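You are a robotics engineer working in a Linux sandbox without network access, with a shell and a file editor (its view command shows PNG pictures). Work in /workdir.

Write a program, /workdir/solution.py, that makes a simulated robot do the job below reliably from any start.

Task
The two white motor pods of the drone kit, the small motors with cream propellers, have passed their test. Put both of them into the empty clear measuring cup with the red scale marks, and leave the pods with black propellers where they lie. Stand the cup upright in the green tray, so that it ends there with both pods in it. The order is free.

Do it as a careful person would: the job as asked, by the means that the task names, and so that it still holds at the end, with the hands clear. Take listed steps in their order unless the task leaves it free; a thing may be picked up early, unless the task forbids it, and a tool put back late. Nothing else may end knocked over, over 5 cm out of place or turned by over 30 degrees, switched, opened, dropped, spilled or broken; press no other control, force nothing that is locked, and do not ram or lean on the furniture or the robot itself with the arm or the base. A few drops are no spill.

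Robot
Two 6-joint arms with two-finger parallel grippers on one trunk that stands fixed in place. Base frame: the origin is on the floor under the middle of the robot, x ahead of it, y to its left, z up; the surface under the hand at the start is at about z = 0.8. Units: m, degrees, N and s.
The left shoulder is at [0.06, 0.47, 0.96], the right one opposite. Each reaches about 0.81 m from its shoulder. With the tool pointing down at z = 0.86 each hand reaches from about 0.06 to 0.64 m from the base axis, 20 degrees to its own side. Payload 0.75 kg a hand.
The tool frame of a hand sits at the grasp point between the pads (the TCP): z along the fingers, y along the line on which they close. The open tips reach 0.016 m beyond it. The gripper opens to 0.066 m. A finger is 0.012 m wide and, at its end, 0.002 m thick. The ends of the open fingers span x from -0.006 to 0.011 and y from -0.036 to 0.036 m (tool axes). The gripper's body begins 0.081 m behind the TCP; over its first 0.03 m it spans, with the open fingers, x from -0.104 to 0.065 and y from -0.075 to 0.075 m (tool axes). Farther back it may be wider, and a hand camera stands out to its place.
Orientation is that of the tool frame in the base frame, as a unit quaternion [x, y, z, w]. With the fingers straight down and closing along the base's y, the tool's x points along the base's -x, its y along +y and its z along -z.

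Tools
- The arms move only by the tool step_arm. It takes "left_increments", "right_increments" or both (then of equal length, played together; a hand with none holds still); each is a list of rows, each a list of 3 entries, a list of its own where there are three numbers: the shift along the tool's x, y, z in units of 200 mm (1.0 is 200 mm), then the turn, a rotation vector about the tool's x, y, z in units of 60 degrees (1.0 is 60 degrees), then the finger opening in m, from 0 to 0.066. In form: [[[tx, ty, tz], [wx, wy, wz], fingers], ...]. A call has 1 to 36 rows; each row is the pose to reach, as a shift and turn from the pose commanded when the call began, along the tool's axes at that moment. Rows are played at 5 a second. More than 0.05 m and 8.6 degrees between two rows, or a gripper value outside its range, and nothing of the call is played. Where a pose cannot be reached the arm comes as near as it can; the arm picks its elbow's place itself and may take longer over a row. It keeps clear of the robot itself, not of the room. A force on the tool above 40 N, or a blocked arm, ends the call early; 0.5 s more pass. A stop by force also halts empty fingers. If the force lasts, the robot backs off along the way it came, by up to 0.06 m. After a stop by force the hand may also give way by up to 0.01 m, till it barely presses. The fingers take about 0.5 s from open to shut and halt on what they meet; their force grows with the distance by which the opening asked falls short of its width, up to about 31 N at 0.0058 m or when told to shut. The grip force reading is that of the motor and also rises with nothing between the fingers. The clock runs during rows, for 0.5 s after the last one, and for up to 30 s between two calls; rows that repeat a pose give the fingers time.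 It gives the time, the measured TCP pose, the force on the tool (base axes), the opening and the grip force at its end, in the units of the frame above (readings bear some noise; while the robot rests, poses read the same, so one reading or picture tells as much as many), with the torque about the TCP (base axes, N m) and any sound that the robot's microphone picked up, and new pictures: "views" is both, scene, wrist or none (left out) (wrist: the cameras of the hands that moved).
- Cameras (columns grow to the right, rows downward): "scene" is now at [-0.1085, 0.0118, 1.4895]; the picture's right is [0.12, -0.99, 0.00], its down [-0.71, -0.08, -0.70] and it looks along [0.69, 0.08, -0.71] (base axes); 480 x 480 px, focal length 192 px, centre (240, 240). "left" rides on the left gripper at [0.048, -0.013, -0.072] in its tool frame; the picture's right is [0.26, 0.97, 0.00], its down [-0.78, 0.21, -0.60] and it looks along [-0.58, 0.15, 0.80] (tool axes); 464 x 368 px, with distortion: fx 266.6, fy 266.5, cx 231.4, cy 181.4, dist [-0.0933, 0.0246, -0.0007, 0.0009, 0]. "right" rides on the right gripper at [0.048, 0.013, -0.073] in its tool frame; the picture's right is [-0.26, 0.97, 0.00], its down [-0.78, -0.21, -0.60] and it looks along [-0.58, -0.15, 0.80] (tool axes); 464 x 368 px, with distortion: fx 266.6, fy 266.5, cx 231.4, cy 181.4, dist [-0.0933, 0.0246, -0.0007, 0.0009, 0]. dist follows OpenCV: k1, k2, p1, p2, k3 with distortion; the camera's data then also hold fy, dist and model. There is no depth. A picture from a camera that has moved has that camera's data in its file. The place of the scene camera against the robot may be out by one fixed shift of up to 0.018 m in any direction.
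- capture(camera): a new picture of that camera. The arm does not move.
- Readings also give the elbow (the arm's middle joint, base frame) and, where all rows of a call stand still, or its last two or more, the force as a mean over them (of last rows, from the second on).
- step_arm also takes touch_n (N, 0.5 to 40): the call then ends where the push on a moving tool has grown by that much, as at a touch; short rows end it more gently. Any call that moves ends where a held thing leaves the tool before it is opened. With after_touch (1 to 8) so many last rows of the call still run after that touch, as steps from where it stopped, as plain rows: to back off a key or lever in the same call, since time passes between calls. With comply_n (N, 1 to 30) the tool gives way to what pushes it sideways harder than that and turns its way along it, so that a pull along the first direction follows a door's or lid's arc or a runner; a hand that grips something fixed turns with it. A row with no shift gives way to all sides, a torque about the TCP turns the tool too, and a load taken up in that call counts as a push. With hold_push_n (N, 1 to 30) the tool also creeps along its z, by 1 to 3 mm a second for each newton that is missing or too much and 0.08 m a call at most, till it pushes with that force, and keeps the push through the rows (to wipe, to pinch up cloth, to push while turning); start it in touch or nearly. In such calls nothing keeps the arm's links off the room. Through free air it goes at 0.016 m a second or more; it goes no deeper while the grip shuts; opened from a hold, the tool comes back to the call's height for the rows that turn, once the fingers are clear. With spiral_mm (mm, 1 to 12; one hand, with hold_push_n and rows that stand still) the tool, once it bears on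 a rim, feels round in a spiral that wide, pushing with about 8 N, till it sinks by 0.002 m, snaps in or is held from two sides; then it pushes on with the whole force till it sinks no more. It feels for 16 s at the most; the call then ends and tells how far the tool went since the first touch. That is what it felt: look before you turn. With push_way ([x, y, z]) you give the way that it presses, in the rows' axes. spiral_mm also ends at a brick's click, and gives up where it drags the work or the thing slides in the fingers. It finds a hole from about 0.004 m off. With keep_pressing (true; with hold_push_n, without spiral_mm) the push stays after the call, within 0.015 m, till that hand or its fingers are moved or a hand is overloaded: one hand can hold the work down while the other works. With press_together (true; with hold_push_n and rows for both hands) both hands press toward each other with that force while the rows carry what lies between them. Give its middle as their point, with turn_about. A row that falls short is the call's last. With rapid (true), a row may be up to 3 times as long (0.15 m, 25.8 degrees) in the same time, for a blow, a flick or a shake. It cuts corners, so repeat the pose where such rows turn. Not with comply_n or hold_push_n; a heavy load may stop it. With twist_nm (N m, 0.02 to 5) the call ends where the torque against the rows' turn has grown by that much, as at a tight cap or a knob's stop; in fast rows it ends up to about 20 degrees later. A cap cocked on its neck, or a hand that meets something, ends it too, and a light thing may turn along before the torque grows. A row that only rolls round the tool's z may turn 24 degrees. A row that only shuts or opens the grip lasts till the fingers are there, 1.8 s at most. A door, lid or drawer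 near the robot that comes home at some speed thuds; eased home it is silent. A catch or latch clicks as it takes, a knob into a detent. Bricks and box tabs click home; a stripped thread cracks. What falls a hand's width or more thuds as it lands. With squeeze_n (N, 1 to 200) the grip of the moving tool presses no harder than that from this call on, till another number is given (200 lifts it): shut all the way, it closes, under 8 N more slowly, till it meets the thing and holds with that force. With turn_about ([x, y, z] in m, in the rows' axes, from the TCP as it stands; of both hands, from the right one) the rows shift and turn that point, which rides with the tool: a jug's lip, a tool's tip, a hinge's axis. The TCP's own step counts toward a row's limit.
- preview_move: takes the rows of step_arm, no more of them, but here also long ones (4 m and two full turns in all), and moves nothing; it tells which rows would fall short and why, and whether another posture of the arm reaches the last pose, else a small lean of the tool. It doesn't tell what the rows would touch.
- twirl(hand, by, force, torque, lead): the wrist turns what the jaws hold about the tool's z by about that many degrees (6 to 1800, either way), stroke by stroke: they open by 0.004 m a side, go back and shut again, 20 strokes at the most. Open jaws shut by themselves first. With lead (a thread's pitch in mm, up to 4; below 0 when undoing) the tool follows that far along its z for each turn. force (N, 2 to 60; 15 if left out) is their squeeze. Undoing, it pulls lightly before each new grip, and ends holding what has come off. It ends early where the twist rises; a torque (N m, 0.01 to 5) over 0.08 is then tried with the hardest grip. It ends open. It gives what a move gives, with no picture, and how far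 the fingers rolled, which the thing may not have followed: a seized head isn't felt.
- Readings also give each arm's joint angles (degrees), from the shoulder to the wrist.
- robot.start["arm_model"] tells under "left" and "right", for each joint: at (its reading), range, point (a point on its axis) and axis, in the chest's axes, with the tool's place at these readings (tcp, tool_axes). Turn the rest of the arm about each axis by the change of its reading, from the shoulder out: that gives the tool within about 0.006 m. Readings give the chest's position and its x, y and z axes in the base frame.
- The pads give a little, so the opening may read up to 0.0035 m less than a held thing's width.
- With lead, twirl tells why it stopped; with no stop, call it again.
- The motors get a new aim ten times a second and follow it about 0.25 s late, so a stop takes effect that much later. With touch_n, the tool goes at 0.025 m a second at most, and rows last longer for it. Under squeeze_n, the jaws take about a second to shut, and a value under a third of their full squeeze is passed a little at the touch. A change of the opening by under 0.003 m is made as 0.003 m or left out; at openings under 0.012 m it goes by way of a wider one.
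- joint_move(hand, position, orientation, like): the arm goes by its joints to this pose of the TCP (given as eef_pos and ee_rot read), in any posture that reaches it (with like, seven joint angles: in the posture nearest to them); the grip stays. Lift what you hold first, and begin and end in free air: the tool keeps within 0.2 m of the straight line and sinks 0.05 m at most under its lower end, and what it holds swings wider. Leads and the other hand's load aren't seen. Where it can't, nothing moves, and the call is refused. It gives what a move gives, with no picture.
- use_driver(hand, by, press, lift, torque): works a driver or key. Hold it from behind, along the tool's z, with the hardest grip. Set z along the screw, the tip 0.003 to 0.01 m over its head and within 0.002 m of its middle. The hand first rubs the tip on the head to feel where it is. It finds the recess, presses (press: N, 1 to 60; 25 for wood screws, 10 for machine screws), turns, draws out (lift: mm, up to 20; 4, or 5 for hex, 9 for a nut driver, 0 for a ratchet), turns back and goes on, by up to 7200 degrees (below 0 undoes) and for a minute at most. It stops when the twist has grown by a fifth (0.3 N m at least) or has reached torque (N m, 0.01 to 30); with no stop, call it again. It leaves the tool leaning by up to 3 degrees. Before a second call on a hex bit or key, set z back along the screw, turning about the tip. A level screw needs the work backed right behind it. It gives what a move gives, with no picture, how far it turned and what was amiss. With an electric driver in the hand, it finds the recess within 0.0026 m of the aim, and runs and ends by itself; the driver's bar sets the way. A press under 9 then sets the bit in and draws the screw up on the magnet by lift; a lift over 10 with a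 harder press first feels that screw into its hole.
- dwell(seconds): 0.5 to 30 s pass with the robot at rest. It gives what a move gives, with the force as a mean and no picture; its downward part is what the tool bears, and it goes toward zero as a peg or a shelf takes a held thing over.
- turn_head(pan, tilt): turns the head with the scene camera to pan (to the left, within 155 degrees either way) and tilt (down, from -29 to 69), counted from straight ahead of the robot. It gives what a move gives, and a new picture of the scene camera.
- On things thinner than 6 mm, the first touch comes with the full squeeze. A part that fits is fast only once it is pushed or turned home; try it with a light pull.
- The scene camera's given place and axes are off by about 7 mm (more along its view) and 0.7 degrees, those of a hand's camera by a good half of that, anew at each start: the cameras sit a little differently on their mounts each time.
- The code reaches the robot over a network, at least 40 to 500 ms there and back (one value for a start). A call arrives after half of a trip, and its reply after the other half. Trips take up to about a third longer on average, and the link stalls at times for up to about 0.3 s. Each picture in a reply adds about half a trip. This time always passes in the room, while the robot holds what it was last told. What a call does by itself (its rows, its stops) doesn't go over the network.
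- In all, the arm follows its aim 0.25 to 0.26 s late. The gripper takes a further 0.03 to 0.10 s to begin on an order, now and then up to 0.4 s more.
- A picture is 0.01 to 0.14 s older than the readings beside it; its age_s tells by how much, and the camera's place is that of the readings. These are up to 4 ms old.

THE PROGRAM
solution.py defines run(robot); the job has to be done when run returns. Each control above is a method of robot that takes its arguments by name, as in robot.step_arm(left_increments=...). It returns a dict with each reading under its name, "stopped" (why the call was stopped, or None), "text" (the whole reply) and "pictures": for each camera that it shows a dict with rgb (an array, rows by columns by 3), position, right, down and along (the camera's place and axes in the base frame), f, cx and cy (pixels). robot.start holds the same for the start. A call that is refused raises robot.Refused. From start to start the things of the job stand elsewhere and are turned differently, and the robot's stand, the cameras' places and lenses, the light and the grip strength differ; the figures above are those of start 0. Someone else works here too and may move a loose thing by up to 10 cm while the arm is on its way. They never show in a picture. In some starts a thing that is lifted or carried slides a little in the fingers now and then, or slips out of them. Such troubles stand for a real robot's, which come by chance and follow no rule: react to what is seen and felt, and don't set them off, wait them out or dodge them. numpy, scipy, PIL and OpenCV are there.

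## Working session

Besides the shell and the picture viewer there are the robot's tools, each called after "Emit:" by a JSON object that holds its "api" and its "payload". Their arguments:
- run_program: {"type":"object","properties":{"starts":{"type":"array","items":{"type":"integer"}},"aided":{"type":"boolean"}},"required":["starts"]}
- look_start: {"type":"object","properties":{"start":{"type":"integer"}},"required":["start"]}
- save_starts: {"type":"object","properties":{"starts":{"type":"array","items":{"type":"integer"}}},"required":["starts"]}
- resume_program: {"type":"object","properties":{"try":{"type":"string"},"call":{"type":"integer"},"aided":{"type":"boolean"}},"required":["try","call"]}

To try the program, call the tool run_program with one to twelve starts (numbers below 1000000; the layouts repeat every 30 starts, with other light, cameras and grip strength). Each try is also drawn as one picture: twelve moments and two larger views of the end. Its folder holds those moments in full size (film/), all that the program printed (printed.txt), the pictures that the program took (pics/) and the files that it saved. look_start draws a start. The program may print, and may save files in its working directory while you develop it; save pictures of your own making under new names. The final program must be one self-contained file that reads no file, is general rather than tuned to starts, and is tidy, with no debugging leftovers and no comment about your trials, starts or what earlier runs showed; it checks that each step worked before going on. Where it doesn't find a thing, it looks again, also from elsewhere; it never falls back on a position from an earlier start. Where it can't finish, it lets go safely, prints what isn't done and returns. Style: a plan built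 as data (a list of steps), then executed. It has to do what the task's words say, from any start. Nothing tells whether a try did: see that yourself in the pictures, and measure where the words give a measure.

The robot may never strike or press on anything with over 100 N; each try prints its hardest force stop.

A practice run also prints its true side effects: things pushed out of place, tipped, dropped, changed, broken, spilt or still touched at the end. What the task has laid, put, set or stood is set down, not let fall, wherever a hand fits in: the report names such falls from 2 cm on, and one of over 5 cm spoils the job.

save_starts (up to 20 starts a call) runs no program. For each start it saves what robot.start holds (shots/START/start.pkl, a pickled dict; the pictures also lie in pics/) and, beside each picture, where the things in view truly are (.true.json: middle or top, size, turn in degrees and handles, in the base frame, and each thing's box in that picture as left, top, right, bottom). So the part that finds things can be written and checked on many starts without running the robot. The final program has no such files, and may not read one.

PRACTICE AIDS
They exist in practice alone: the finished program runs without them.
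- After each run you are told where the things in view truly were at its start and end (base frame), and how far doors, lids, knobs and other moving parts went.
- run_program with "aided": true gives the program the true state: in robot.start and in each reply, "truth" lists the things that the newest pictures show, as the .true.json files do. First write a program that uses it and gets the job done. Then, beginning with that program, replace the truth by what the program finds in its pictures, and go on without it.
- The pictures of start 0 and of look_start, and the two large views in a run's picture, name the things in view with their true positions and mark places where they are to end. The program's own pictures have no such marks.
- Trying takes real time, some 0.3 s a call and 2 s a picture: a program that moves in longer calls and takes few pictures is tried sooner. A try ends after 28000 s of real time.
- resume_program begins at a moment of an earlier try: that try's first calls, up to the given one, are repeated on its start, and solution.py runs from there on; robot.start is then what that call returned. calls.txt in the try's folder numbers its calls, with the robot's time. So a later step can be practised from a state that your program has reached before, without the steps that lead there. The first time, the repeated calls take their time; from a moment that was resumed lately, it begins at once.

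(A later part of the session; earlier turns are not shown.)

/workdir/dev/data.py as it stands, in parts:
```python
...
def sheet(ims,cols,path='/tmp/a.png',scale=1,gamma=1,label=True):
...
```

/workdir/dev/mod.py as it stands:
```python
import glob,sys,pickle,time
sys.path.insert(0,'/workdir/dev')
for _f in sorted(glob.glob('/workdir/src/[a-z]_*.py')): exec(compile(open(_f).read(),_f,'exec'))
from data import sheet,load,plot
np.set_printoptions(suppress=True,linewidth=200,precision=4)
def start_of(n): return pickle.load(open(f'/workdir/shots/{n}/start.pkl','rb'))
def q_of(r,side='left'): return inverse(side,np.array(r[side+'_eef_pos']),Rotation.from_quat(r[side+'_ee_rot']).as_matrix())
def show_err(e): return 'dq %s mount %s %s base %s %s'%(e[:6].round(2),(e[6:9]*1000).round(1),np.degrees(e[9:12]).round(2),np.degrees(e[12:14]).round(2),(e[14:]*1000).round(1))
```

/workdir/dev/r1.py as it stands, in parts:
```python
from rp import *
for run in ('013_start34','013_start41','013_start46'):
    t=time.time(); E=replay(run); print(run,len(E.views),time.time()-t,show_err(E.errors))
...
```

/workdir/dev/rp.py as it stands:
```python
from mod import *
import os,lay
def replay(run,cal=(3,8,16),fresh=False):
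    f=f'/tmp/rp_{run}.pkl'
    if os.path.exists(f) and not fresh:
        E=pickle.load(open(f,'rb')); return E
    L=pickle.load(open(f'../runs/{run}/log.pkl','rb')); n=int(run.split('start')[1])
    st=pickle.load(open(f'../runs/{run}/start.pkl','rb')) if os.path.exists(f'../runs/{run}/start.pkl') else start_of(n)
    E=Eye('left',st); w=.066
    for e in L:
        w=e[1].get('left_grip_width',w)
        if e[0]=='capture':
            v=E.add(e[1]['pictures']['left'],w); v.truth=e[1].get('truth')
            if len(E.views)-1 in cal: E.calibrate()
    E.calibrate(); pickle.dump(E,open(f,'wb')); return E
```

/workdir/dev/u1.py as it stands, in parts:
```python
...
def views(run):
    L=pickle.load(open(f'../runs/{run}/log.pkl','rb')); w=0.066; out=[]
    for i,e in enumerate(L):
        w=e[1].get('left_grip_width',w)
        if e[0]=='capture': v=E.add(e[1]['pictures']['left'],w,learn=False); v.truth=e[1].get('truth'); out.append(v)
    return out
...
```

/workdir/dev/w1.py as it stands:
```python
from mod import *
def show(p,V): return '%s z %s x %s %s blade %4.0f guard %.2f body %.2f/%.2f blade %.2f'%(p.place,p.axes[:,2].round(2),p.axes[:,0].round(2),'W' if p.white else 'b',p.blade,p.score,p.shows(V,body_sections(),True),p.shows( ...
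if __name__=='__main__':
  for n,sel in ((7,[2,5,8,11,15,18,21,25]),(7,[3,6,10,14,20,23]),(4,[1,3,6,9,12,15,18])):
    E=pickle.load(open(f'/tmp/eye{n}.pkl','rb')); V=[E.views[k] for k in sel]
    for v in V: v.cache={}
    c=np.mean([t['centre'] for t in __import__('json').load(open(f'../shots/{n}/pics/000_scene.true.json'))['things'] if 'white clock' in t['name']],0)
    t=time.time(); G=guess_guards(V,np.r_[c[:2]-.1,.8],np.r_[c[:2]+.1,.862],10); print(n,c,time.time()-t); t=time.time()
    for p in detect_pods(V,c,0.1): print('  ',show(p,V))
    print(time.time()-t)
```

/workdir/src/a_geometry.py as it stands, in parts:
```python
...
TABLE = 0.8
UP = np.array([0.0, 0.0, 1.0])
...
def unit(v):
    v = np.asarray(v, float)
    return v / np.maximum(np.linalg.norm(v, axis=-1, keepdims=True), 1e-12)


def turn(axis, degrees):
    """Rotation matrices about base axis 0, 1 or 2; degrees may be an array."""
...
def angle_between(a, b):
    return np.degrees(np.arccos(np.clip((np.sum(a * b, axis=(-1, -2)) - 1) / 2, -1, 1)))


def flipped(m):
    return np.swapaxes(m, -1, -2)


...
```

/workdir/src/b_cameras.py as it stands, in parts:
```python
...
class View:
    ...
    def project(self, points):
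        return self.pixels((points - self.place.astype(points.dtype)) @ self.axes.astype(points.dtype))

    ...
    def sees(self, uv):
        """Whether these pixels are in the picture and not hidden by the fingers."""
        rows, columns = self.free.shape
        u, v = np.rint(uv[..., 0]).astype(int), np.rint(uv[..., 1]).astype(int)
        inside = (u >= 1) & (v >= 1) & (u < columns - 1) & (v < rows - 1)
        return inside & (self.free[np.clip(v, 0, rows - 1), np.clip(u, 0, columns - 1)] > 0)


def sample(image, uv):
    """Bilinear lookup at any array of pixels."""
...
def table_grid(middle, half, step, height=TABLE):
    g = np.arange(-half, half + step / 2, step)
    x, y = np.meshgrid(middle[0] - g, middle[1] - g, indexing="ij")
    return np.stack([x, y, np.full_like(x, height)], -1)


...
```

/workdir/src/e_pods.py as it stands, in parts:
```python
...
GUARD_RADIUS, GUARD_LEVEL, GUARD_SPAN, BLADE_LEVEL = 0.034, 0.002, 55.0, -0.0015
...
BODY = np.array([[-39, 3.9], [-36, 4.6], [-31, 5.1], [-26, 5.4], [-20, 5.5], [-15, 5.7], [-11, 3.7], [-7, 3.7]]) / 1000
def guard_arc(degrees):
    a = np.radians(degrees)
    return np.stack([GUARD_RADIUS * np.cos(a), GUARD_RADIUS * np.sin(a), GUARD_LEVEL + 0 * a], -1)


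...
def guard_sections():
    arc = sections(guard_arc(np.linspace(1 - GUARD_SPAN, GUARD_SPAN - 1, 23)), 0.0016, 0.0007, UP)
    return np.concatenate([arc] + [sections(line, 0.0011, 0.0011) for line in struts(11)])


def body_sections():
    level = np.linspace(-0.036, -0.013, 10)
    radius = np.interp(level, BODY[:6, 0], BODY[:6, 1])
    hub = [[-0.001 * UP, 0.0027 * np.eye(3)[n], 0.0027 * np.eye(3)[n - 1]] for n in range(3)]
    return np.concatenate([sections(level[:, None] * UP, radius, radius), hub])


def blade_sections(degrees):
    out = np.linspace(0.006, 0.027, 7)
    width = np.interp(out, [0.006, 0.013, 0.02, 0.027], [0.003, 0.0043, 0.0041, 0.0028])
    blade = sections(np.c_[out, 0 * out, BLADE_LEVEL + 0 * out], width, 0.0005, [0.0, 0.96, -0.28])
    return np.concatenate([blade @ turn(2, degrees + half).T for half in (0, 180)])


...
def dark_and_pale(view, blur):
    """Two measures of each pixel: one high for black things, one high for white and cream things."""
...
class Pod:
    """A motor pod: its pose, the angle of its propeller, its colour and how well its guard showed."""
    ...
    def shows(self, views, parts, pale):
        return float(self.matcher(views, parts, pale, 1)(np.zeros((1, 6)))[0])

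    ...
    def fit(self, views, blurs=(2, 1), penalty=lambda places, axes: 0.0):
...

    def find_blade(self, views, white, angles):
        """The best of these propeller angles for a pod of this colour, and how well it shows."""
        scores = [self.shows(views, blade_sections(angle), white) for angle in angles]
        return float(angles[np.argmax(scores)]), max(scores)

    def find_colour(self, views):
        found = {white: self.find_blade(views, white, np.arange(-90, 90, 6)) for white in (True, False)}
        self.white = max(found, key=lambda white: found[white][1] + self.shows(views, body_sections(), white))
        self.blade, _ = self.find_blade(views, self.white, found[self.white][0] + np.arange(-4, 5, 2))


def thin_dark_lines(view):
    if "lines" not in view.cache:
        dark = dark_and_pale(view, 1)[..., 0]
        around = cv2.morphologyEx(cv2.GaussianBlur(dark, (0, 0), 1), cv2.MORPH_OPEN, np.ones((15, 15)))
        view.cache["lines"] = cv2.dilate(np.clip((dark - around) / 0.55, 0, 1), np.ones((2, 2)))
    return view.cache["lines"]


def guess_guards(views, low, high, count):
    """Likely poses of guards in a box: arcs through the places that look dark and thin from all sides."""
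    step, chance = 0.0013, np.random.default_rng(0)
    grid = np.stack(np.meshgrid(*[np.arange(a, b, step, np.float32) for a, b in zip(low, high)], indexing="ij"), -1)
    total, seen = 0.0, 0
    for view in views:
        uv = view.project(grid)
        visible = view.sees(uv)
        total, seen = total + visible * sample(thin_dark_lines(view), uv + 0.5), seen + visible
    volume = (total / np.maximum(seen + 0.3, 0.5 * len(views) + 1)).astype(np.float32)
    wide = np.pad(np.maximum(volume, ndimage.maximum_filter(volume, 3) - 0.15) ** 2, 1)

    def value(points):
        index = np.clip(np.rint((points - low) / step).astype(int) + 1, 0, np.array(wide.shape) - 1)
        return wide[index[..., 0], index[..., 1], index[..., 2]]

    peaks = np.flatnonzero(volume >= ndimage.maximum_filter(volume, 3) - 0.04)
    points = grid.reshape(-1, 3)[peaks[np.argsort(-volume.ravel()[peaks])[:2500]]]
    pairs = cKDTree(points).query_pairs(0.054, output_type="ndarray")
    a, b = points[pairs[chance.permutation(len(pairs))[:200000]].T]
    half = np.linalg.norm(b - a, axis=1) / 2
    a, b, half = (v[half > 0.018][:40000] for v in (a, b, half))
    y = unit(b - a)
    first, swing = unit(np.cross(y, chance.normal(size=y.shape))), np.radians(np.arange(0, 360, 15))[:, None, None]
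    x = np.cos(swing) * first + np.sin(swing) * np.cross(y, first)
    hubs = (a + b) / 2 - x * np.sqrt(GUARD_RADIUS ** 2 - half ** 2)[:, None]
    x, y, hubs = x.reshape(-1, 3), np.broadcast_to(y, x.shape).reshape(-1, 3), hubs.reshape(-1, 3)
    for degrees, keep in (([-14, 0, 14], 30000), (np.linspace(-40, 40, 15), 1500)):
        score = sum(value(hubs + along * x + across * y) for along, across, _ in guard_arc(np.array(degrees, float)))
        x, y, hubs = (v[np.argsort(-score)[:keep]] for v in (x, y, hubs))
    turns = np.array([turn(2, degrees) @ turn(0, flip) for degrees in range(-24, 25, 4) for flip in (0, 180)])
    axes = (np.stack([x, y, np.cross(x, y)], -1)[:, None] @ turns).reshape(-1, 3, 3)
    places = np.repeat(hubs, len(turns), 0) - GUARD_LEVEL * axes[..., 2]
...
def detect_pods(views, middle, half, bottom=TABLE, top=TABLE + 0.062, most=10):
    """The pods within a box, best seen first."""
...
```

View /tmp/a.png

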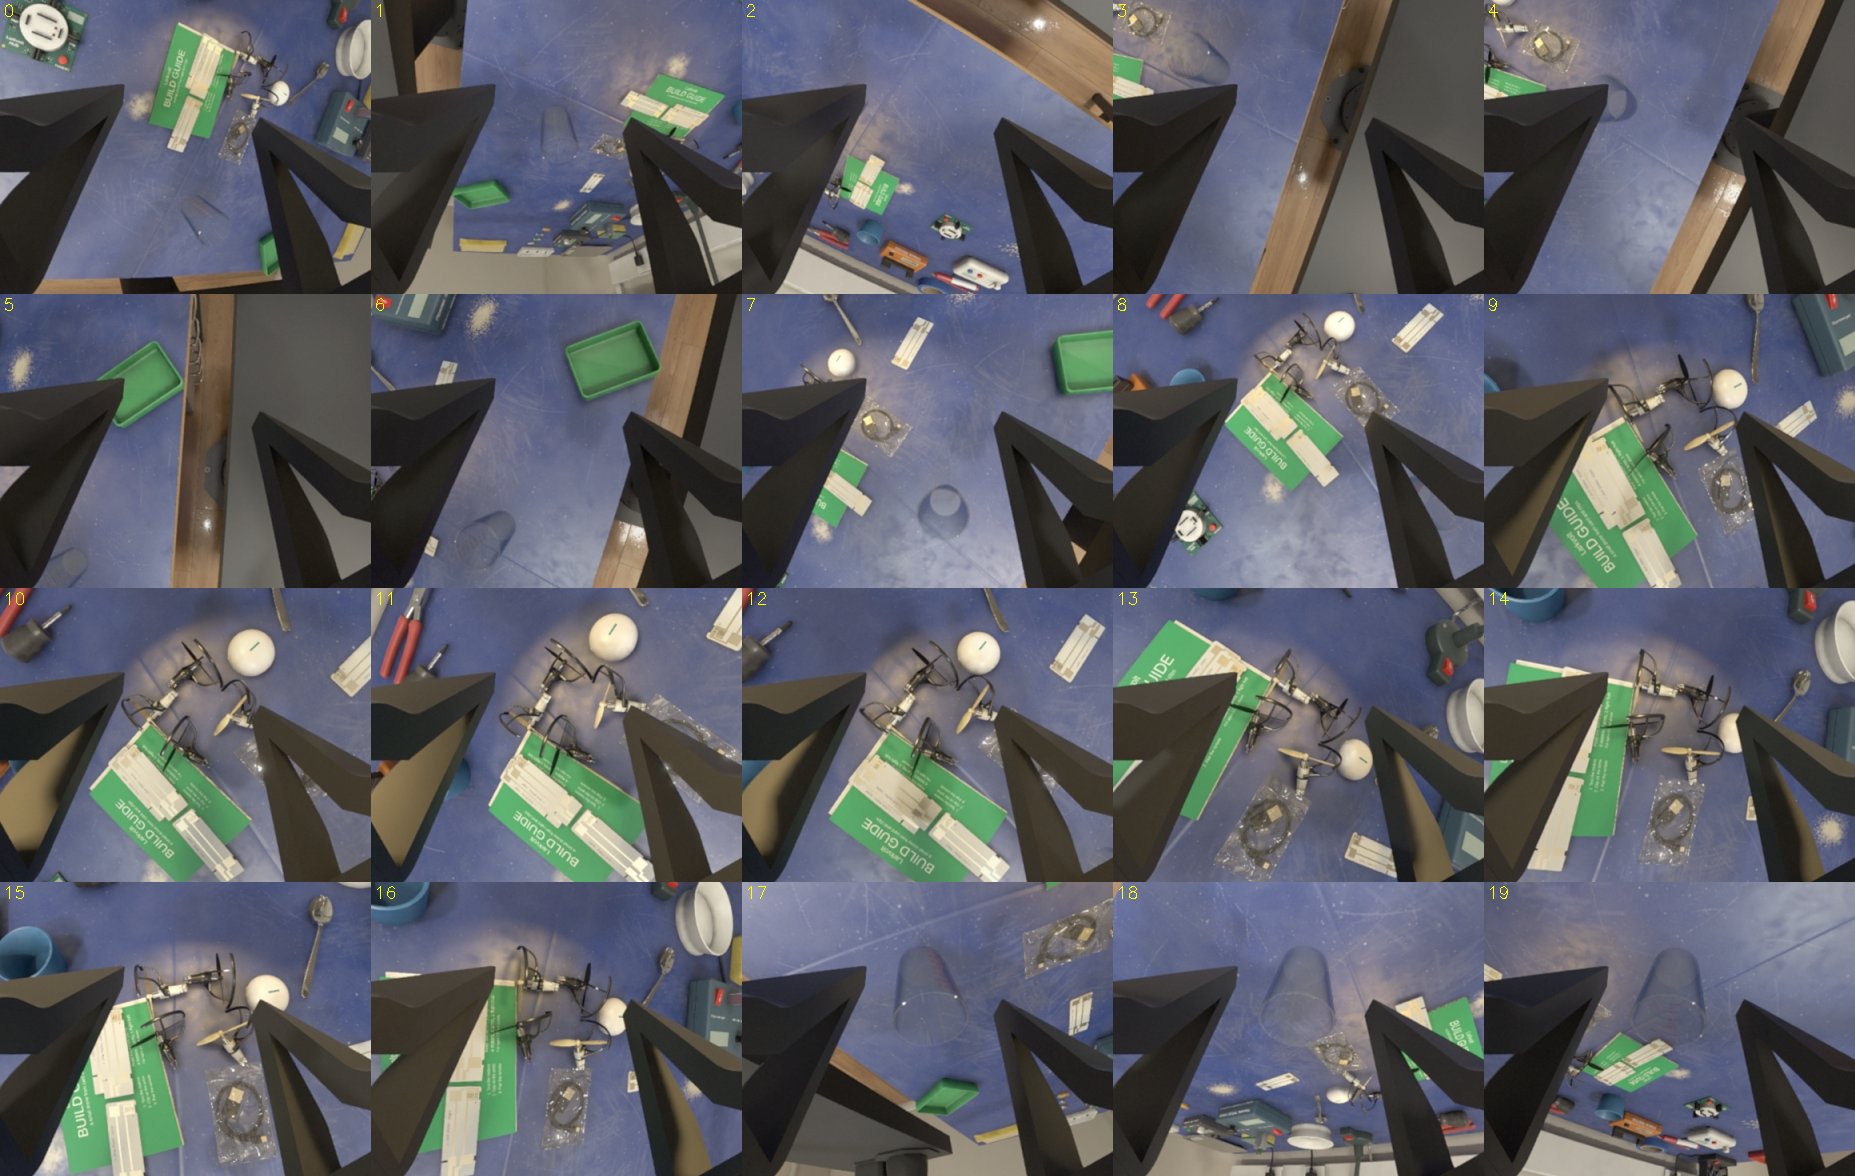

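```bash
cd /workdir/dev; cat > r2.py <<'EOF'
from rp import *
from w1 import show
def whites(E):
    return np.array(sorted({tuple(t['centre']) for v in E.views for t in (v.truth or []) if 'white clock' in t['name']}))
if __name__=='__main__':
  for run in ('013_start34','013_start41','013_start46'):
    E=replay(run); W=whites(E); c=W.mean(0); print(run,W.tolist())
    for sel in (range(9,17),[9,11,13,15],[10,12,14,16]):
        V=[E.views[k] for k in sel]; t=time.time(); P=detect_pods(V,c,0.1); print(' n',len(V),round(time.time()-t,1))
        for p in P: print('    ',show(p,V))
EOF
python r2.py
```

```text
013_start34 [[0.628, 0.052, 0.816], [0.704, 0.119, 0.82]]
 n 8 1.4
     [0.6938 0.0356 0.804 ] z [-0.13 -0.99 -0.1 ] x [-0.64  0.    0.77] b blade   52 guard 0.52 body -0.35/0.29 blade 0.46
     [0.6901 0.1176 0.8041] z [ 0.01  0.99 -0.1 ] x [0.65 0.07 0.75] W blade   54 guard 0.47 body 0.34/-0.53 blade 0.26
     [0.6498 0.1167 0.8048] z [ 0.95  0.31 -0.04] x [ 0.24 -0.65  0.72] b blade   56 guard 0.37 body -0.34/0.32 blade 0.48
     [0.694  0.0348 0.805 ] z [-0.13 -0.99 -0.07] x [-0.74  0.05  0.67] b blade   32 guard 0.36 body -0.42/0.27 blade 0.29
 n 4 1.0
     [0.6936 0.0357 0.8039] z [-0.13 -0.98 -0.11] x [-0.63 -0.    0.77] b blade   52 guard 0.52 body -0.31/0.26 blade 0.46
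     [0.6498 0.1165 0.8043] z [ 0.95  0.31 -0.05] x [ 0.25 -0.64  0.73] b blade   58 guard 0.43 body -0.36/0.31 blade 0.37
     [0.6899 0.1177 0.804 ] z [ 0.01  1.   -0.1 ] x [0.66 0.07 0.75] W blade   54 guard 0.44 body 0.37/-0.55 blade 0.24
     [0.6743 0.0334 0.833 ] z [ 0.9  -0.15  0.41] x [ 0.28  0.92 -0.27] b blade  -90 guard 0.21 body -0.15/-0.02 blade 0.10
     [0.6757 0.0287 0.818 ] z [ 0.74 -0.52  0.42] x [0.48 0.85 0.21] b blade   70 guard 0.21 body -0.09/-0.03 blade 0.01
     [0.72   0.0678 0.8062] z [ 0.53 -0.16  0.83] x [-0.62 -0.75  0.25] W blade  -60 guard 0.16 body -0.03/-0.09 blade -0.00
 n 4 1.1
     [0.6901 0.1175 0.8038] z [ 0.02  0.99 -0.1 ] x [0.65 0.07 0.76] W blade   54 guard 0.52 body 0.31/-0.50 blade 0.28
     [0.6331 0.0557 0.8206] z [0.77 0.46 0.43] x [ 0.42 -0.89  0.2 ] W blade  -34 guard 0.44 body 0.56/-0.69 blade 0.88
     [0.6499 0.1168 0.8049] z [ 0.95  0.31 -0.04] x [ 0.24 -0.65  0.72] b blade   60 guard 0.32 body -0.32/0.32 blade 0.55
     [0.725  0.0597 0.8156] z [ 0.32 -0.67  0.67] x [-0.93 -0.35  0.1 ] b blade  -70 guard 0.22 body -0.03/-0.03 blade -0.00
     [0.7157 0.0664 0.8008] z [ 0.74 -0.36  0.57] x [-0.67 -0.46  0.58] W blade  -68 guard 0.20 body -0.02/-0.11 blade 0.03
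     [0.6712 0.0421 0.8258] z [-0.76  0.49 -0.42] x [ 0.6   0.78 -0.17] W blade  -72 guard 0.16 body -0.06/-0.06 blade -0.01
     [0.7128 0.0671 0.8168] z [ 0.69 -0.49  0.53] x [-0.72 -0.54  0.43] W blade  -64 guard 0.18 body 0.08/-0.26 blade 0.01
013_start41 [[0.578, 0.002, 0.816], [0.654, 0.069, 0.82]]
 n 8 1.3
     [0.6421 0.0797 0.8035] z [-0.    1.   -0.09] x [0.65 0.07 0.76] W blade   58 guard 0.46 body 0.40/-0.56 blade 0.34
     [0.5857 0.0172 0.8204] z [0.77 0.47 0.43] x [ 0.42 -0.88  0.21] W blade  -34 guard 0.39 body 0.56/-0.68 blade 0.72
     [0.602  0.0781 0.8045] z [ 0.95  0.32 -0.03] x [ 0.24 -0.64  0.73] b blade   52 guard 0.40 body -0.43/0.36 blade 0.31
     [ 0.63   -0.0065  0.8341] z [ 0.04 -0.97 -0.25] x [ 0.25  0.25 -0.94] b blade  -60 guard 0.17 body -0.17/0.00 blade 0.15
 n 4 0.8
     [0.5858 0.0172 0.8205] z [0.77 0.47 0.43] x [ 0.42 -0.88  0.2 ] W blade  -34 guard 0.42 body 0.55/-0.68 blade 0.77
     [0.6019 0.0782 0.8046] z [ 0.95  0.32 -0.03] x [ 0.24 -0.64  0.73] b blade   52 guard 0.38 body -0.41/0.33 blade 0.35
     [0.6785 0.0223 0.8141] z [ 0.34 -0.67  0.66] x [-0.93 -0.31  0.17] b blade  -72 guard 0.18 body -0.04/-0.04 blade -0.01
 n 4 0.9
     [0.602  0.0779 0.8043] z [ 0.95  0.32 -0.03] x [ 0.24 -0.63  0.74] b blade   54 guard 0.43 body -0.45/0.39 blade 0.29
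     [0.5858 0.0171 0.8196] z [0.77 0.47 0.43] x [ 0.42 -0.88  0.22] W blade  -34 guard 0.37 body 0.55/-0.66 blade 0.67
     [ 0.6326 -0.004   0.8356] z [-0.02 -0.98 -0.19] x [ 0.14  0.18 -0.97] b blade   30 guard 0.27 body -0.20/0.06 blade 0.04
     [ 0.6306 -0.0121  0.822 ] z [ 0.92 -0.16  0.36] x [0.14 0.99 0.09] W blade   60 guard 0.22 body -0.08/-0.15 blade -0.01
     [0.6692 0.0195 0.8255] z [ 0.03 -0.76  0.65] x [-0.76 -0.43 -0.48] b blade  -54 guard 0.18 body -0.06/-0.02 blade -0.01
013_start46 [[0.628, 0.052, 0.816], [0.704, 0.119, 0.82]]
 n 8 1.3
     [0.7042 0.0674 0.8027] z [-0.08 -0.99 -0.1 ] x [-0.63 -0.02  0.77] b blade   54 guard 0.46 body -0.37/0.27 blade 0.50
     [0.6967 0.1491 0.8039] z [-0.03  0.99 -0.1 ] x [0.65 0.1  0.75] W blade   56 guard 0.42 body 0.35/-0.53 blade 0.32
     [0.6425 0.0853 0.8201] z [0.75 0.5  0.43] x [ 0.45 -0.87  0.21] W blade  -34 guard 0.40 body 0.53/-0.62 blade 0.68
     [0.657  0.1466 0.8039] z [ 0.94  0.34 -0.04] x [ 0.26 -0.63  0.73] b blade   56 guard 0.40 body -0.34/0.35 blade 0.39
 n 4 0.9
     [0.7041 0.0673 0.8032] z [-0.08 -0.99 -0.09] x [-0.63 -0.01  0.77] b blade   52 guard 0.51 body -0.40/0.30 blade 0.52
     [0.6426 0.0851 0.8195] z [0.75 0.5  0.43] x [ 0.44 -0.87  0.23] W blade  -32 guard 0.42 body 0.51/-0.60 blade 0.70
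     [0.6569 0.1466 0.8041] z [ 0.94  0.35 -0.04] x [ 0.26 -0.63  0.73] b blade   56 guard 0.40 body -0.34/0.34 blade 0.44
     [0.7237 0.1001 0.8042] z [ 0.74 -0.32  0.59] x [-0.65 -0.56  0.51] W blade  -60 guard 0.16 body -0.05/-0.07 blade 0.02
 n 4 0.8
     [0.6966 0.149  0.8038] z [-0.04  0.99 -0.11] x [0.65 0.1  0.75] W blade   56 guard 0.42 body 0.34/-0.52 blade 0.31
     [0.657  0.1467 0.8039] z [ 0.94  0.34 -0.04] x [ 0.26 -0.63  0.73] b blade   54 guard 0.40 body -0.33/0.35 blade 0.33
     [0.6425 0.0855 0.8202] z [0.75 0.5  0.43] x [ 0.44 -0.87  0.23] W blade  -32 guard 0.39 body 0.55/-0.63 blade 0.67
     [0.6881 0.0607 0.8264] z [ 0.92 -0.06  0.38] x [ 0.13  0.98 -0.16] b blade   66 guard 0.16 body -0.18/0.01 blade 0.04
```

```bash
cd /workdir/dev; cat > r3.py <<'EOF'
from rp import *
from r2 import whites
E=replay('013_start34'); c=whites(E).mean(0)
def crop(v,im,half=70,k=3):
    u=v.project(c); M=np.array([[k,0,k*(half-u[0])],[0,k,k*(half-u[1])]],float); return cv2.warpAffine(im,M,(2*half*k,)*2,flags=cv2.INTER_NEAREST)
def lines2(view):
    dark = dark_and_pale(view, 1)[..., 0]
    around = cv2.morphologyEx(dark, cv2.MORPH_OPEN, cv2.getStructuringElement(cv2.MORPH_ELLIPSE,(7, 7)))
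    return np.clip((dark - around-0.08) / 0.6, 0, 1)
g=lambda a:np.repeat((a*255).astype(np.uint8)[...,None],3,-1)
ims=[]
for f in (lambda v:(255*(v.rgb/255)**.7).astype(np.uint8),lambda v:g(thin_dark_lines(v)),lambda v:g(lines2(v))):
    ims+=[crop(E.views[k],f(E.views[k]),78) for k in (9,11,13,16)]
sheet(ims,4)
EOF
python r3.py
```

```text
(no output)
```

View /tmp/a.png

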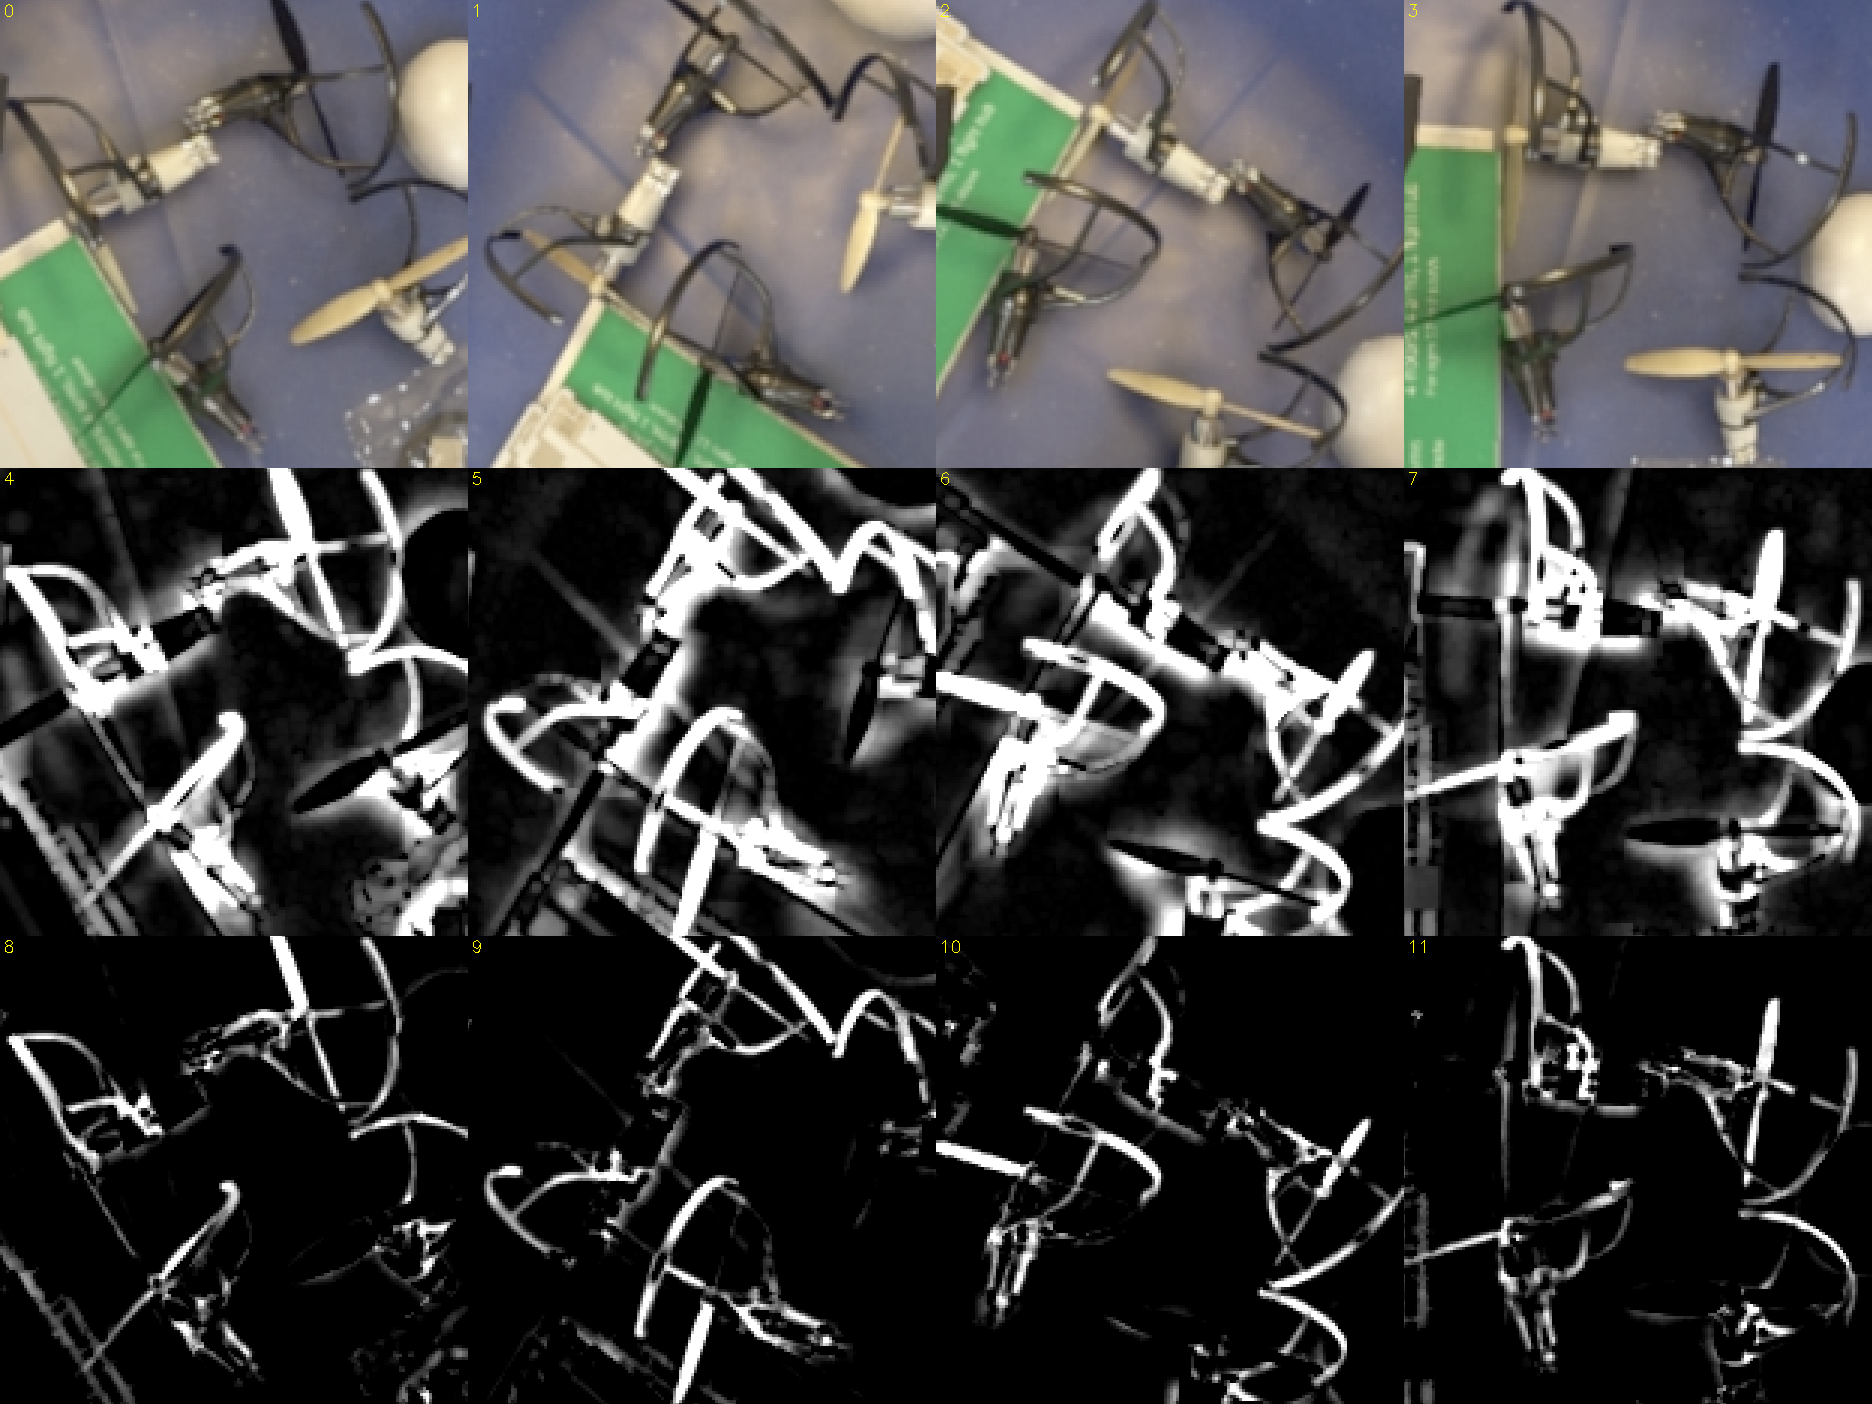

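```bash
cd /workdir/dev; python - <<'EOF'
s=open('../src/e_pods.py').read()
i=s.index('def thin_dark_lines')
s=s[:i]+'''def thin_dark_lines(view):
    if "lines" not in view.cache:
        dark = dark_and_pale(view, 1)[..., 0]
        around = cv2.morphologyEx(dark, cv2.MORPH_OPEN, cv2.getStructuringElement(cv2.MORPH_ELLIPSE, (7, 7)))
        view.cache["lines"] = np.clip((dark - around - 0.06) / 0.4, 0, 1)
    return view.cache["lines"]


def unexplained_lines(view, pods):
    """The thin dark lines of a view, with those that belong to known pods played down."""
    known = np.zeros(view.free.shape, np.uint8)
    for pod in pods:
        balls = pod.balls()
        sizes = (balls[:, 3] + 0.001) * view.focal[0] / np.linalg.norm(balls[:, :3] - view.place, axis=1)
        for (u, v), size in zip(view.project(balls[:, :3]), sizes):
            cv2.circle(known, (round(u), round(v)), round(size + 0.5), 1, -1)
    return np.where(known, np.minimum(thin_dark_lines(view), np.float32(0.3)), thin_dark_lines(view))


def guess_guards(views, low, high, known, count, chance):
    """Likely poses of guards in a box: arcs through the places that look dark and thin from all sides."""
    step = 0.0013
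    grid = np.stack(np.meshgrid(*[np.arange(a, b, step, np.float32) for a, b in zip(low, high)], indexing="ij"), -1)
    total, seen = 0.0, 0
    for view in views:
        uv = view.project(grid)
        visible = view.sees(uv)
        total, seen = total + visible * sample(unexplained_lines(view, known), uv), seen + visible
    volume = (total / np.maximum(seen + 0.3, 0.5 * len(views) + 1)).astype(np.float32)
    wide = np.pad(np.maximum(volume, ndimage.maximum_filter(volume, 3) - 0.15) ** 2, 1)

    def value(points):
        index = np.clip(np.rint((points - low) / step).astype(int) + 1, 0, np.array(wide.shape) - 1)
        return wide[index[..., 0], index[..., 1], index[..., 2]]

    peaks = np.flatnonzero(volume >= ndimage.maximum_filter(volume, 3) - 0.04)
    points = grid.reshape(-1, 3)[peaks[np.argsort(-volume.ravel()[peaks])[:1500]]]
    pairs = cKDTree(points).query_pairs(0.054, output_type="ndarray")
    a, b = points[pairs[chance.permutation(len(pairs))[:200000]].T]
    half = np.linalg.norm(b - a, axis=1) / 2
    a, b, half = (v[half > 0.018][:40000] for v in (a, b, half))
    y = unit(b - a)
    first, swing = unit(np.cross(y, chance.normal(size=y.shape))), np.radians(np.arange(0, 360, 15))[:, None, None]
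    x = np.cos(swing) * first + np.sin(swing) * np.cross(y, first)
    hubs = (a + b) / 2 - x * np.sqrt(GUARD_RADIUS ** 2 - half ** 2)[:, None]
    x, y, hubs = x.reshape(-1, 3), np.broadcast_to(y, x.shape).reshape(-1, 3), hubs.reshape(-1, 3)
    for degrees, keep in (([-14, 0, 14], 30000), (np.linspace(-40, 40, 15), 1500)):
        score = sum(value(hubs + along * x + across * y) for along, across, _ in guard_arc(np.array(degrees, float)))
        x, y, hubs = (v[np.argsort(-score)[:keep]] for v in (x, y, hubs))
    turns = np.array([turn(2, degrees) @ turn(0, flip) for degrees in range(-24, 25, 4) for flip in (0, 180)])
    axes = (np.stack([x, y, np.cross(x, y)], -1)[:, None] @ turns).reshape(-1, 3, 3)
    places = np.repeat(hubs, len(turns), 0) - GUARD_LEVEL * axes[..., 2]
    score = value(places[:, None] + guard_sections()[:, 0] @ flipped(axes)).mean(1)
    score[(places[:, 2:] + axes[:, 2] @ BODY[[0, -1], :1].T * UP[2, None] if False else places[:, 2] + axes[:, 2, 2] * BODY[0, 0]) < TABLE - 0.004] = 0
    guesses = []
    while len(guesses) < count and len(score) and score.max() > 0:
        best = np.argmax(score)
        guesses.append(Pod(places[best], axes[best]))
        score[(np.linalg.norm(places - places[best], axis=1) < 0.008) & (angle_between(axes, axes[best]) < 22)] = 0
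    return guesses


def detect_pods(views, middle, half, known=(), bottom=TABLE, top=TABLE + 0.062, tries=2):
    """The pods within a box, apart from those already known."""
    low, high = np.r_[middle[:2] - half, bottom], np.r_[middle[:2] + half, top]
    pods, chance = list(known), np.random.default_rng(0)
    while tries:
        before, guesses = len(pods), guess_guards(views, low, high, pods, 12, chance)
        for pod in sorted((guess.fit(views, (2,)) for guess in guesses), key=lambda pod: -pod.score):
            if pod.score > 0.1 and not any(pod.overlaps(other) for other in pods):
                pod.fit(views, (1,)).find_colour(views)
                if pod.fit(views, (1.5, 1)).is_clear(views) and not any(pod.overlaps(other) for other in pods):
                    pods.append(pod)
        tries -= len(pods) == before
    return pods[len(known):]
'''
s=s.replace("score[(places[:, 2:] + axes[:, 2] @ BODY[[0, -1], :1].T * UP[2, None] if False else places[:, 2] + axes[:, 2, 2] * BODY[0, 0]) < TABLE - 0.004] = 0","score[places[:, 2] + np.minimum(axes[:, 2, 2] * BODY[0, 0], 0) < TABLE - 0.004] = 0")
s=s.replace('''    def find_blade(self''','''    def is_clear(self, views):
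        """Whether guard, body and propeller all show where this pose puts them."""
        rest = self.shows(views, body_sections(), self.white) + self.shows(views, blade_sections(self.blade), self.white)
        return self.score > 0.2 and rest > 0.3 and self.score + rest > 0.65

    def overlaps(self, other):
        return (cKDTree(other.balls()[:, :3]).query(self.balls()[:60, :3])[0] < 0.003).mean() > 0.35

    def find_blade(self''')
open('../src/e_pods.py','w').write(s)
EOF
cat > r4.py <<'EOF'
from rp import *
from r2 import whites
from w1 import show
rng=np.random.default_rng(0); tot=0; n=0
for run in ('013_start34','013_start41','013_start46'):
    E=replay(run); c=whites(E).mean(0)
    for v in E.views: v.cache={}
    V=E.views[9:17]; t=time.time(); REF=detect_pods(V,c,0.11); print(run,time.time()-t)
    for p in REF: print('    ',show(p,V))
    for m in (3,4,4,5,6,6):
        sel=sorted(rng.permutation(8)[:m]); V=[E.views[9+k] for k in sel]; t=time.time(); P=detect_pods(V,c,0.11)
        err=[min((round(1000*np.abs(p.balls()[:60]-r.balls()[:60]).max(),1),p.white==r.white) for p in P) if P else None for r in REF]
        print('  ',np.array(sel),len(P),[e and (float(e[0]),e[1]) for e in err],round(time.time()-t,1))
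EOF
python r4.py
```

```text
013_start34 4.2833287715911865
     [0.6937 0.0356 0.8038] z [-0.13 -0.99 -0.1 ] x [-0.64  0.    0.77] b blade   52 guard 0.52 body -0.35/0.28 blade 0.46
     [0.6901 0.1176 0.804 ] z [ 0.01  0.99 -0.1 ] x [0.65 0.07 0.75] W blade   54 guard 0.47 body 0.34/-0.53 blade 0.26
     [0.633  0.0559 0.821 ] z [0.78 0.46 0.42] x [ 0.42 -0.89  0.21] W blade  -34 guard 0.43 body 0.56/-0.69 blade 0.81
     [0.6498 0.1167 0.805 ] z [ 0.95  0.31 -0.04] x [ 0.24 -0.65  0.72] b blade   54 guard 0.37 body -0.35/0.32 blade 0.48
   [2 3 4] 4 [(0.5, True), (1.0, True), (0.1, True), (0.7, True)] 4.7
   [2 4 6 7] 4 [(0.4, True), (0.5, True), (0.3, True), (0.4, True)] 4.0
   [1 2 3 7] 4 [(0.3, True), (0.4, True), (0.8, True), (0.1, True)] 4.3
   [0 3 4 5 7] 2 [(93.8, False), (0.5, True), (0.4, True), (77.0, False)] 5.2
   [0 1 2 3 5 6] 4 [(0.2, True), (0.2, True), (0.2, True), (0.3, True)] 4.2
   [0 1 4 5 6 7] 4 [(0.3, True), (0.2, True), (0.3, True), (0.6, True)] 3.1
013_start41 7.28495717048645
     [ 0.6466 -0.0025  0.8033] z [-0.11 -0.99 -0.09] x [-0.64 -0.    0.77] b blade   52 guard 0.47 body -0.35/0.25 blade 0.55
     [0.6421 0.0796 0.8035] z [-0.    1.   -0.09] x [0.65 0.07 0.76] W blade   60 guard 0.46 body 0.40/-0.57 blade 0.34
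     [0.5856 0.0172 0.8203] z [0.77 0.47 0.43] x [ 0.42 -0.88  0.21] W blade  -34 guard 0.39 body 0.57/-0.69 blade 0.72
     [0.602  0.0781 0.8045] z [ 0.95  0.32 -0.03] x [ 0.24 -0.64  0.73] b blade   52 guard 0.40 body -0.43/0.36 blade 0.31
   [0 1 4] 4 [(0.4, True), (0.6, True), (0.5, True), (1.4, True)] 7.3
   [3 5 6 7] 5 [(0.1, True), (0.5, True), (0.4, True), (0.2, True)] 4.3
   [2 4 6 7] 4 [(0.3, True), (0.2, True), (0.8, True), (0.4, True)] 5.1
   [0 2 3 5 6] 4 [(0.1, True), (0.6, True), (0.3, True), (0.2, True)] 4.5
   [0 3 4 5 6 7] 4 [(0.2, True), (0.8, True), (0.2, True), (0.2, True)] 6.7
   [0 2 3 4 5 6] 4 [(0.4, True), (1.2, True), (0.2, True), (0.1, True)] 4.5
013_start46 6.369985580444336
     [0.7042 0.0674 0.8027] z [-0.08 -0.99 -0.1 ] x [-0.63 -0.02  0.77] b blade   54 guard 0.46 body -0.37/0.27 blade 0.50
     [0.6966 0.1491 0.8039] z [-0.03  0.99 -0.1 ] x [0.66 0.1  0.75] W blade   56 guard 0.42 body 0.35/-0.53 blade 0.32
     [0.6425 0.0853 0.82  ] z [0.75 0.5  0.43] x [ 0.45 -0.87  0.21] W blade  -34 guard 0.40 body 0.53/-0.62 blade 0.68
     [0.6569 0.1466 0.804 ] z [ 0.94  0.35 -0.04] x [ 0.26 -0.63  0.73] b blade   56 guard 0.40 body -0.34/0.35 blade 0.39
   [1 5 6] 6 [(0.3, True), (0.7, True), (0.7, True), (0.4, True)] 9.6
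   [2 3 5 6] 4 [(0.7, True), (0.4, True), (0.2, True), (0.3, True)] 3.4
   [2 3 5 6] 4 [(0.7, True), (0.4, True), (0.2, True), (0.3, True)] 3.2
   [0 3 5 6 7] 4 [(0.4, True), (0.3, True), (0.2, True), (0.1, True)] 3.4
   [1 2 3 5 6 7] 4 [(0.1, True), (0.1, True), (0.5, True), (0.3, True)] 5.4
   [0 1 2 4 5 6] 4 [(0.3, True), (0.6, True), (0.2, True), (0.3, True)] 5.3
```

```bash
cd /workdir/dev; cat > r5.py <<'EOF'
from rp import *
from r2 import whites
def interest(views, middle, half):
    grid = table_grid(middle, half, 0.002, TABLE + 0.02)
    total, seen = 0.0, 0.0
    for view in views:
        uv = view.project(grid)
        offset = grid - view.place; distance = np.linalg.norm(offset, axis=-1)
        visible = (view.sees(uv) & (distance < 0.55) & (offset @ view.axes[:, 2] > 0.3 * distance)) / distance ** 2
        r, g, b = np.moveaxis(view.rgb.astype(np.float32) + 5, -1, 0)
        pale = dark_and_pale(view, 1)[..., 1]
        small = pale - cv2.morphologyEx(pale, cv2.MORPH_OPEN, cv2.getStructuringElement(cv2.MORPH_ELLIPSE, (13, 13)))
        cream = np.clip(small / 0.6 - 0.4, 0, 1) * (r > b) * (r < 1.5 * g) * (g < 1.1 * r)
        black = thin_dark_lines(view) * np.clip(2 - view.rgb.max(-1) / np.float32(45), 0, 1)
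        total, seen = total + sample(np.stack([black, cream], -1).astype(np.float32), uv) * visible[..., None], seen + visible
    blur = lambda a: cv2.GaussianBlur(a, (0, 0), 10)
    dark, cream = np.moveaxis(blur(total) / (blur(seen)[..., None] + 3), -1, 0)
    return grid, dark, cream, seen
ims=[]
for run in ('013_start34','013_start41','013_start46'):
    E=replay(run); c=whites(E).mean(0); V=E.views[:9]
    for v in E.views: v.cache={}
    g,d,cr,seen=interest(V,[.5,.1],.4); s=d*cr
    k=np.argwhere((s==ndimage.maximum_filter(s,35))&(s>0)); k=k[np.argsort(-s[tuple(k.T)])][:5]
    print(run,c,[(g[tuple(i)][:2].round(2).tolist(),round(1e4*s[tuple(i)],1)) for i in k])
    G=lambda a:np.repeat((np.clip(a/a.max(),0,1)*255).astype(np.uint8)[...,None],3,-1)
    num=0;den=1e-6
    for v in V:
        uv=v.project(table_grid([.5,.1],.4,.002)); w=v.sees(uv)*((g-v.place)@v.axes[:,2]>.1)/np.linalg.norm(g-v.place,axis=-1)**6; num=num+sample(v.rgb,uv)*w[...,None]; den=den+w[...,None]
    ims+=[(num/den).astype(np.uint8),G(seen),G(d),G(cr),G(s)]
    t=time.time(); from w1 import show
    for p in detect_pods(V,c,.11): print('   ',show(p,V))
sheet(ims,5,scale=.9)
EOF
python r5.py
```

```text
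013_start34 [0.666  0.0855 0.818 ] [([0.65, 0.11], np.float64(97.2)), ([0.61, 0.37], np.float64(91.0)), ([0.23, -0.3], np.float64(47.8)), ([0.74, -0.09], np.float64(29.0)), ([0.61, -0.22], np.float64(18.5))]
013_start41 [0.616  0.0355 0.818 ] [([0.62, 0.06], np.float64(73.5)), ([0.19, -0.23], np.float64(14.0)), ([0.19, -0.3], np.float64(13.7)), ([0.19, 0.14], np.float64(13.3)), ([0.87, 0.04], np.float64(11.9))]
    [0.5754 0.074  0.8271] z [0.69 0.15 0.71] x [ 0.52  0.59 -0.62] b blade  -50 guard 0.24 body -0.43/0.27 blade 0.17
    [0.5857 0.0176 0.8205] z [0.78 0.47 0.43] x [ 0.42 -0.88  0.21] W blade  -34 guard 0.27 body 0.62/-0.74 blade 0.48
    [0.6016 0.0782 0.8049] z [ 0.95  0.32 -0.05] x [ 0.25 -0.64  0.72] b blade   54 guard 0.25 body -0.37/0.24 blade 0.63
013_start46 [0.666  0.0855 0.818 ] [([0.68, 0.13], np.float64(85.0)), ([0.25, -0.3], np.float64(68.5)), ([0.6, 0.4], np.float64(62.3)), ([0.75, -0.06], np.float64(20.5)), ([0.86, 0.16], np.float64(6.2))]
```

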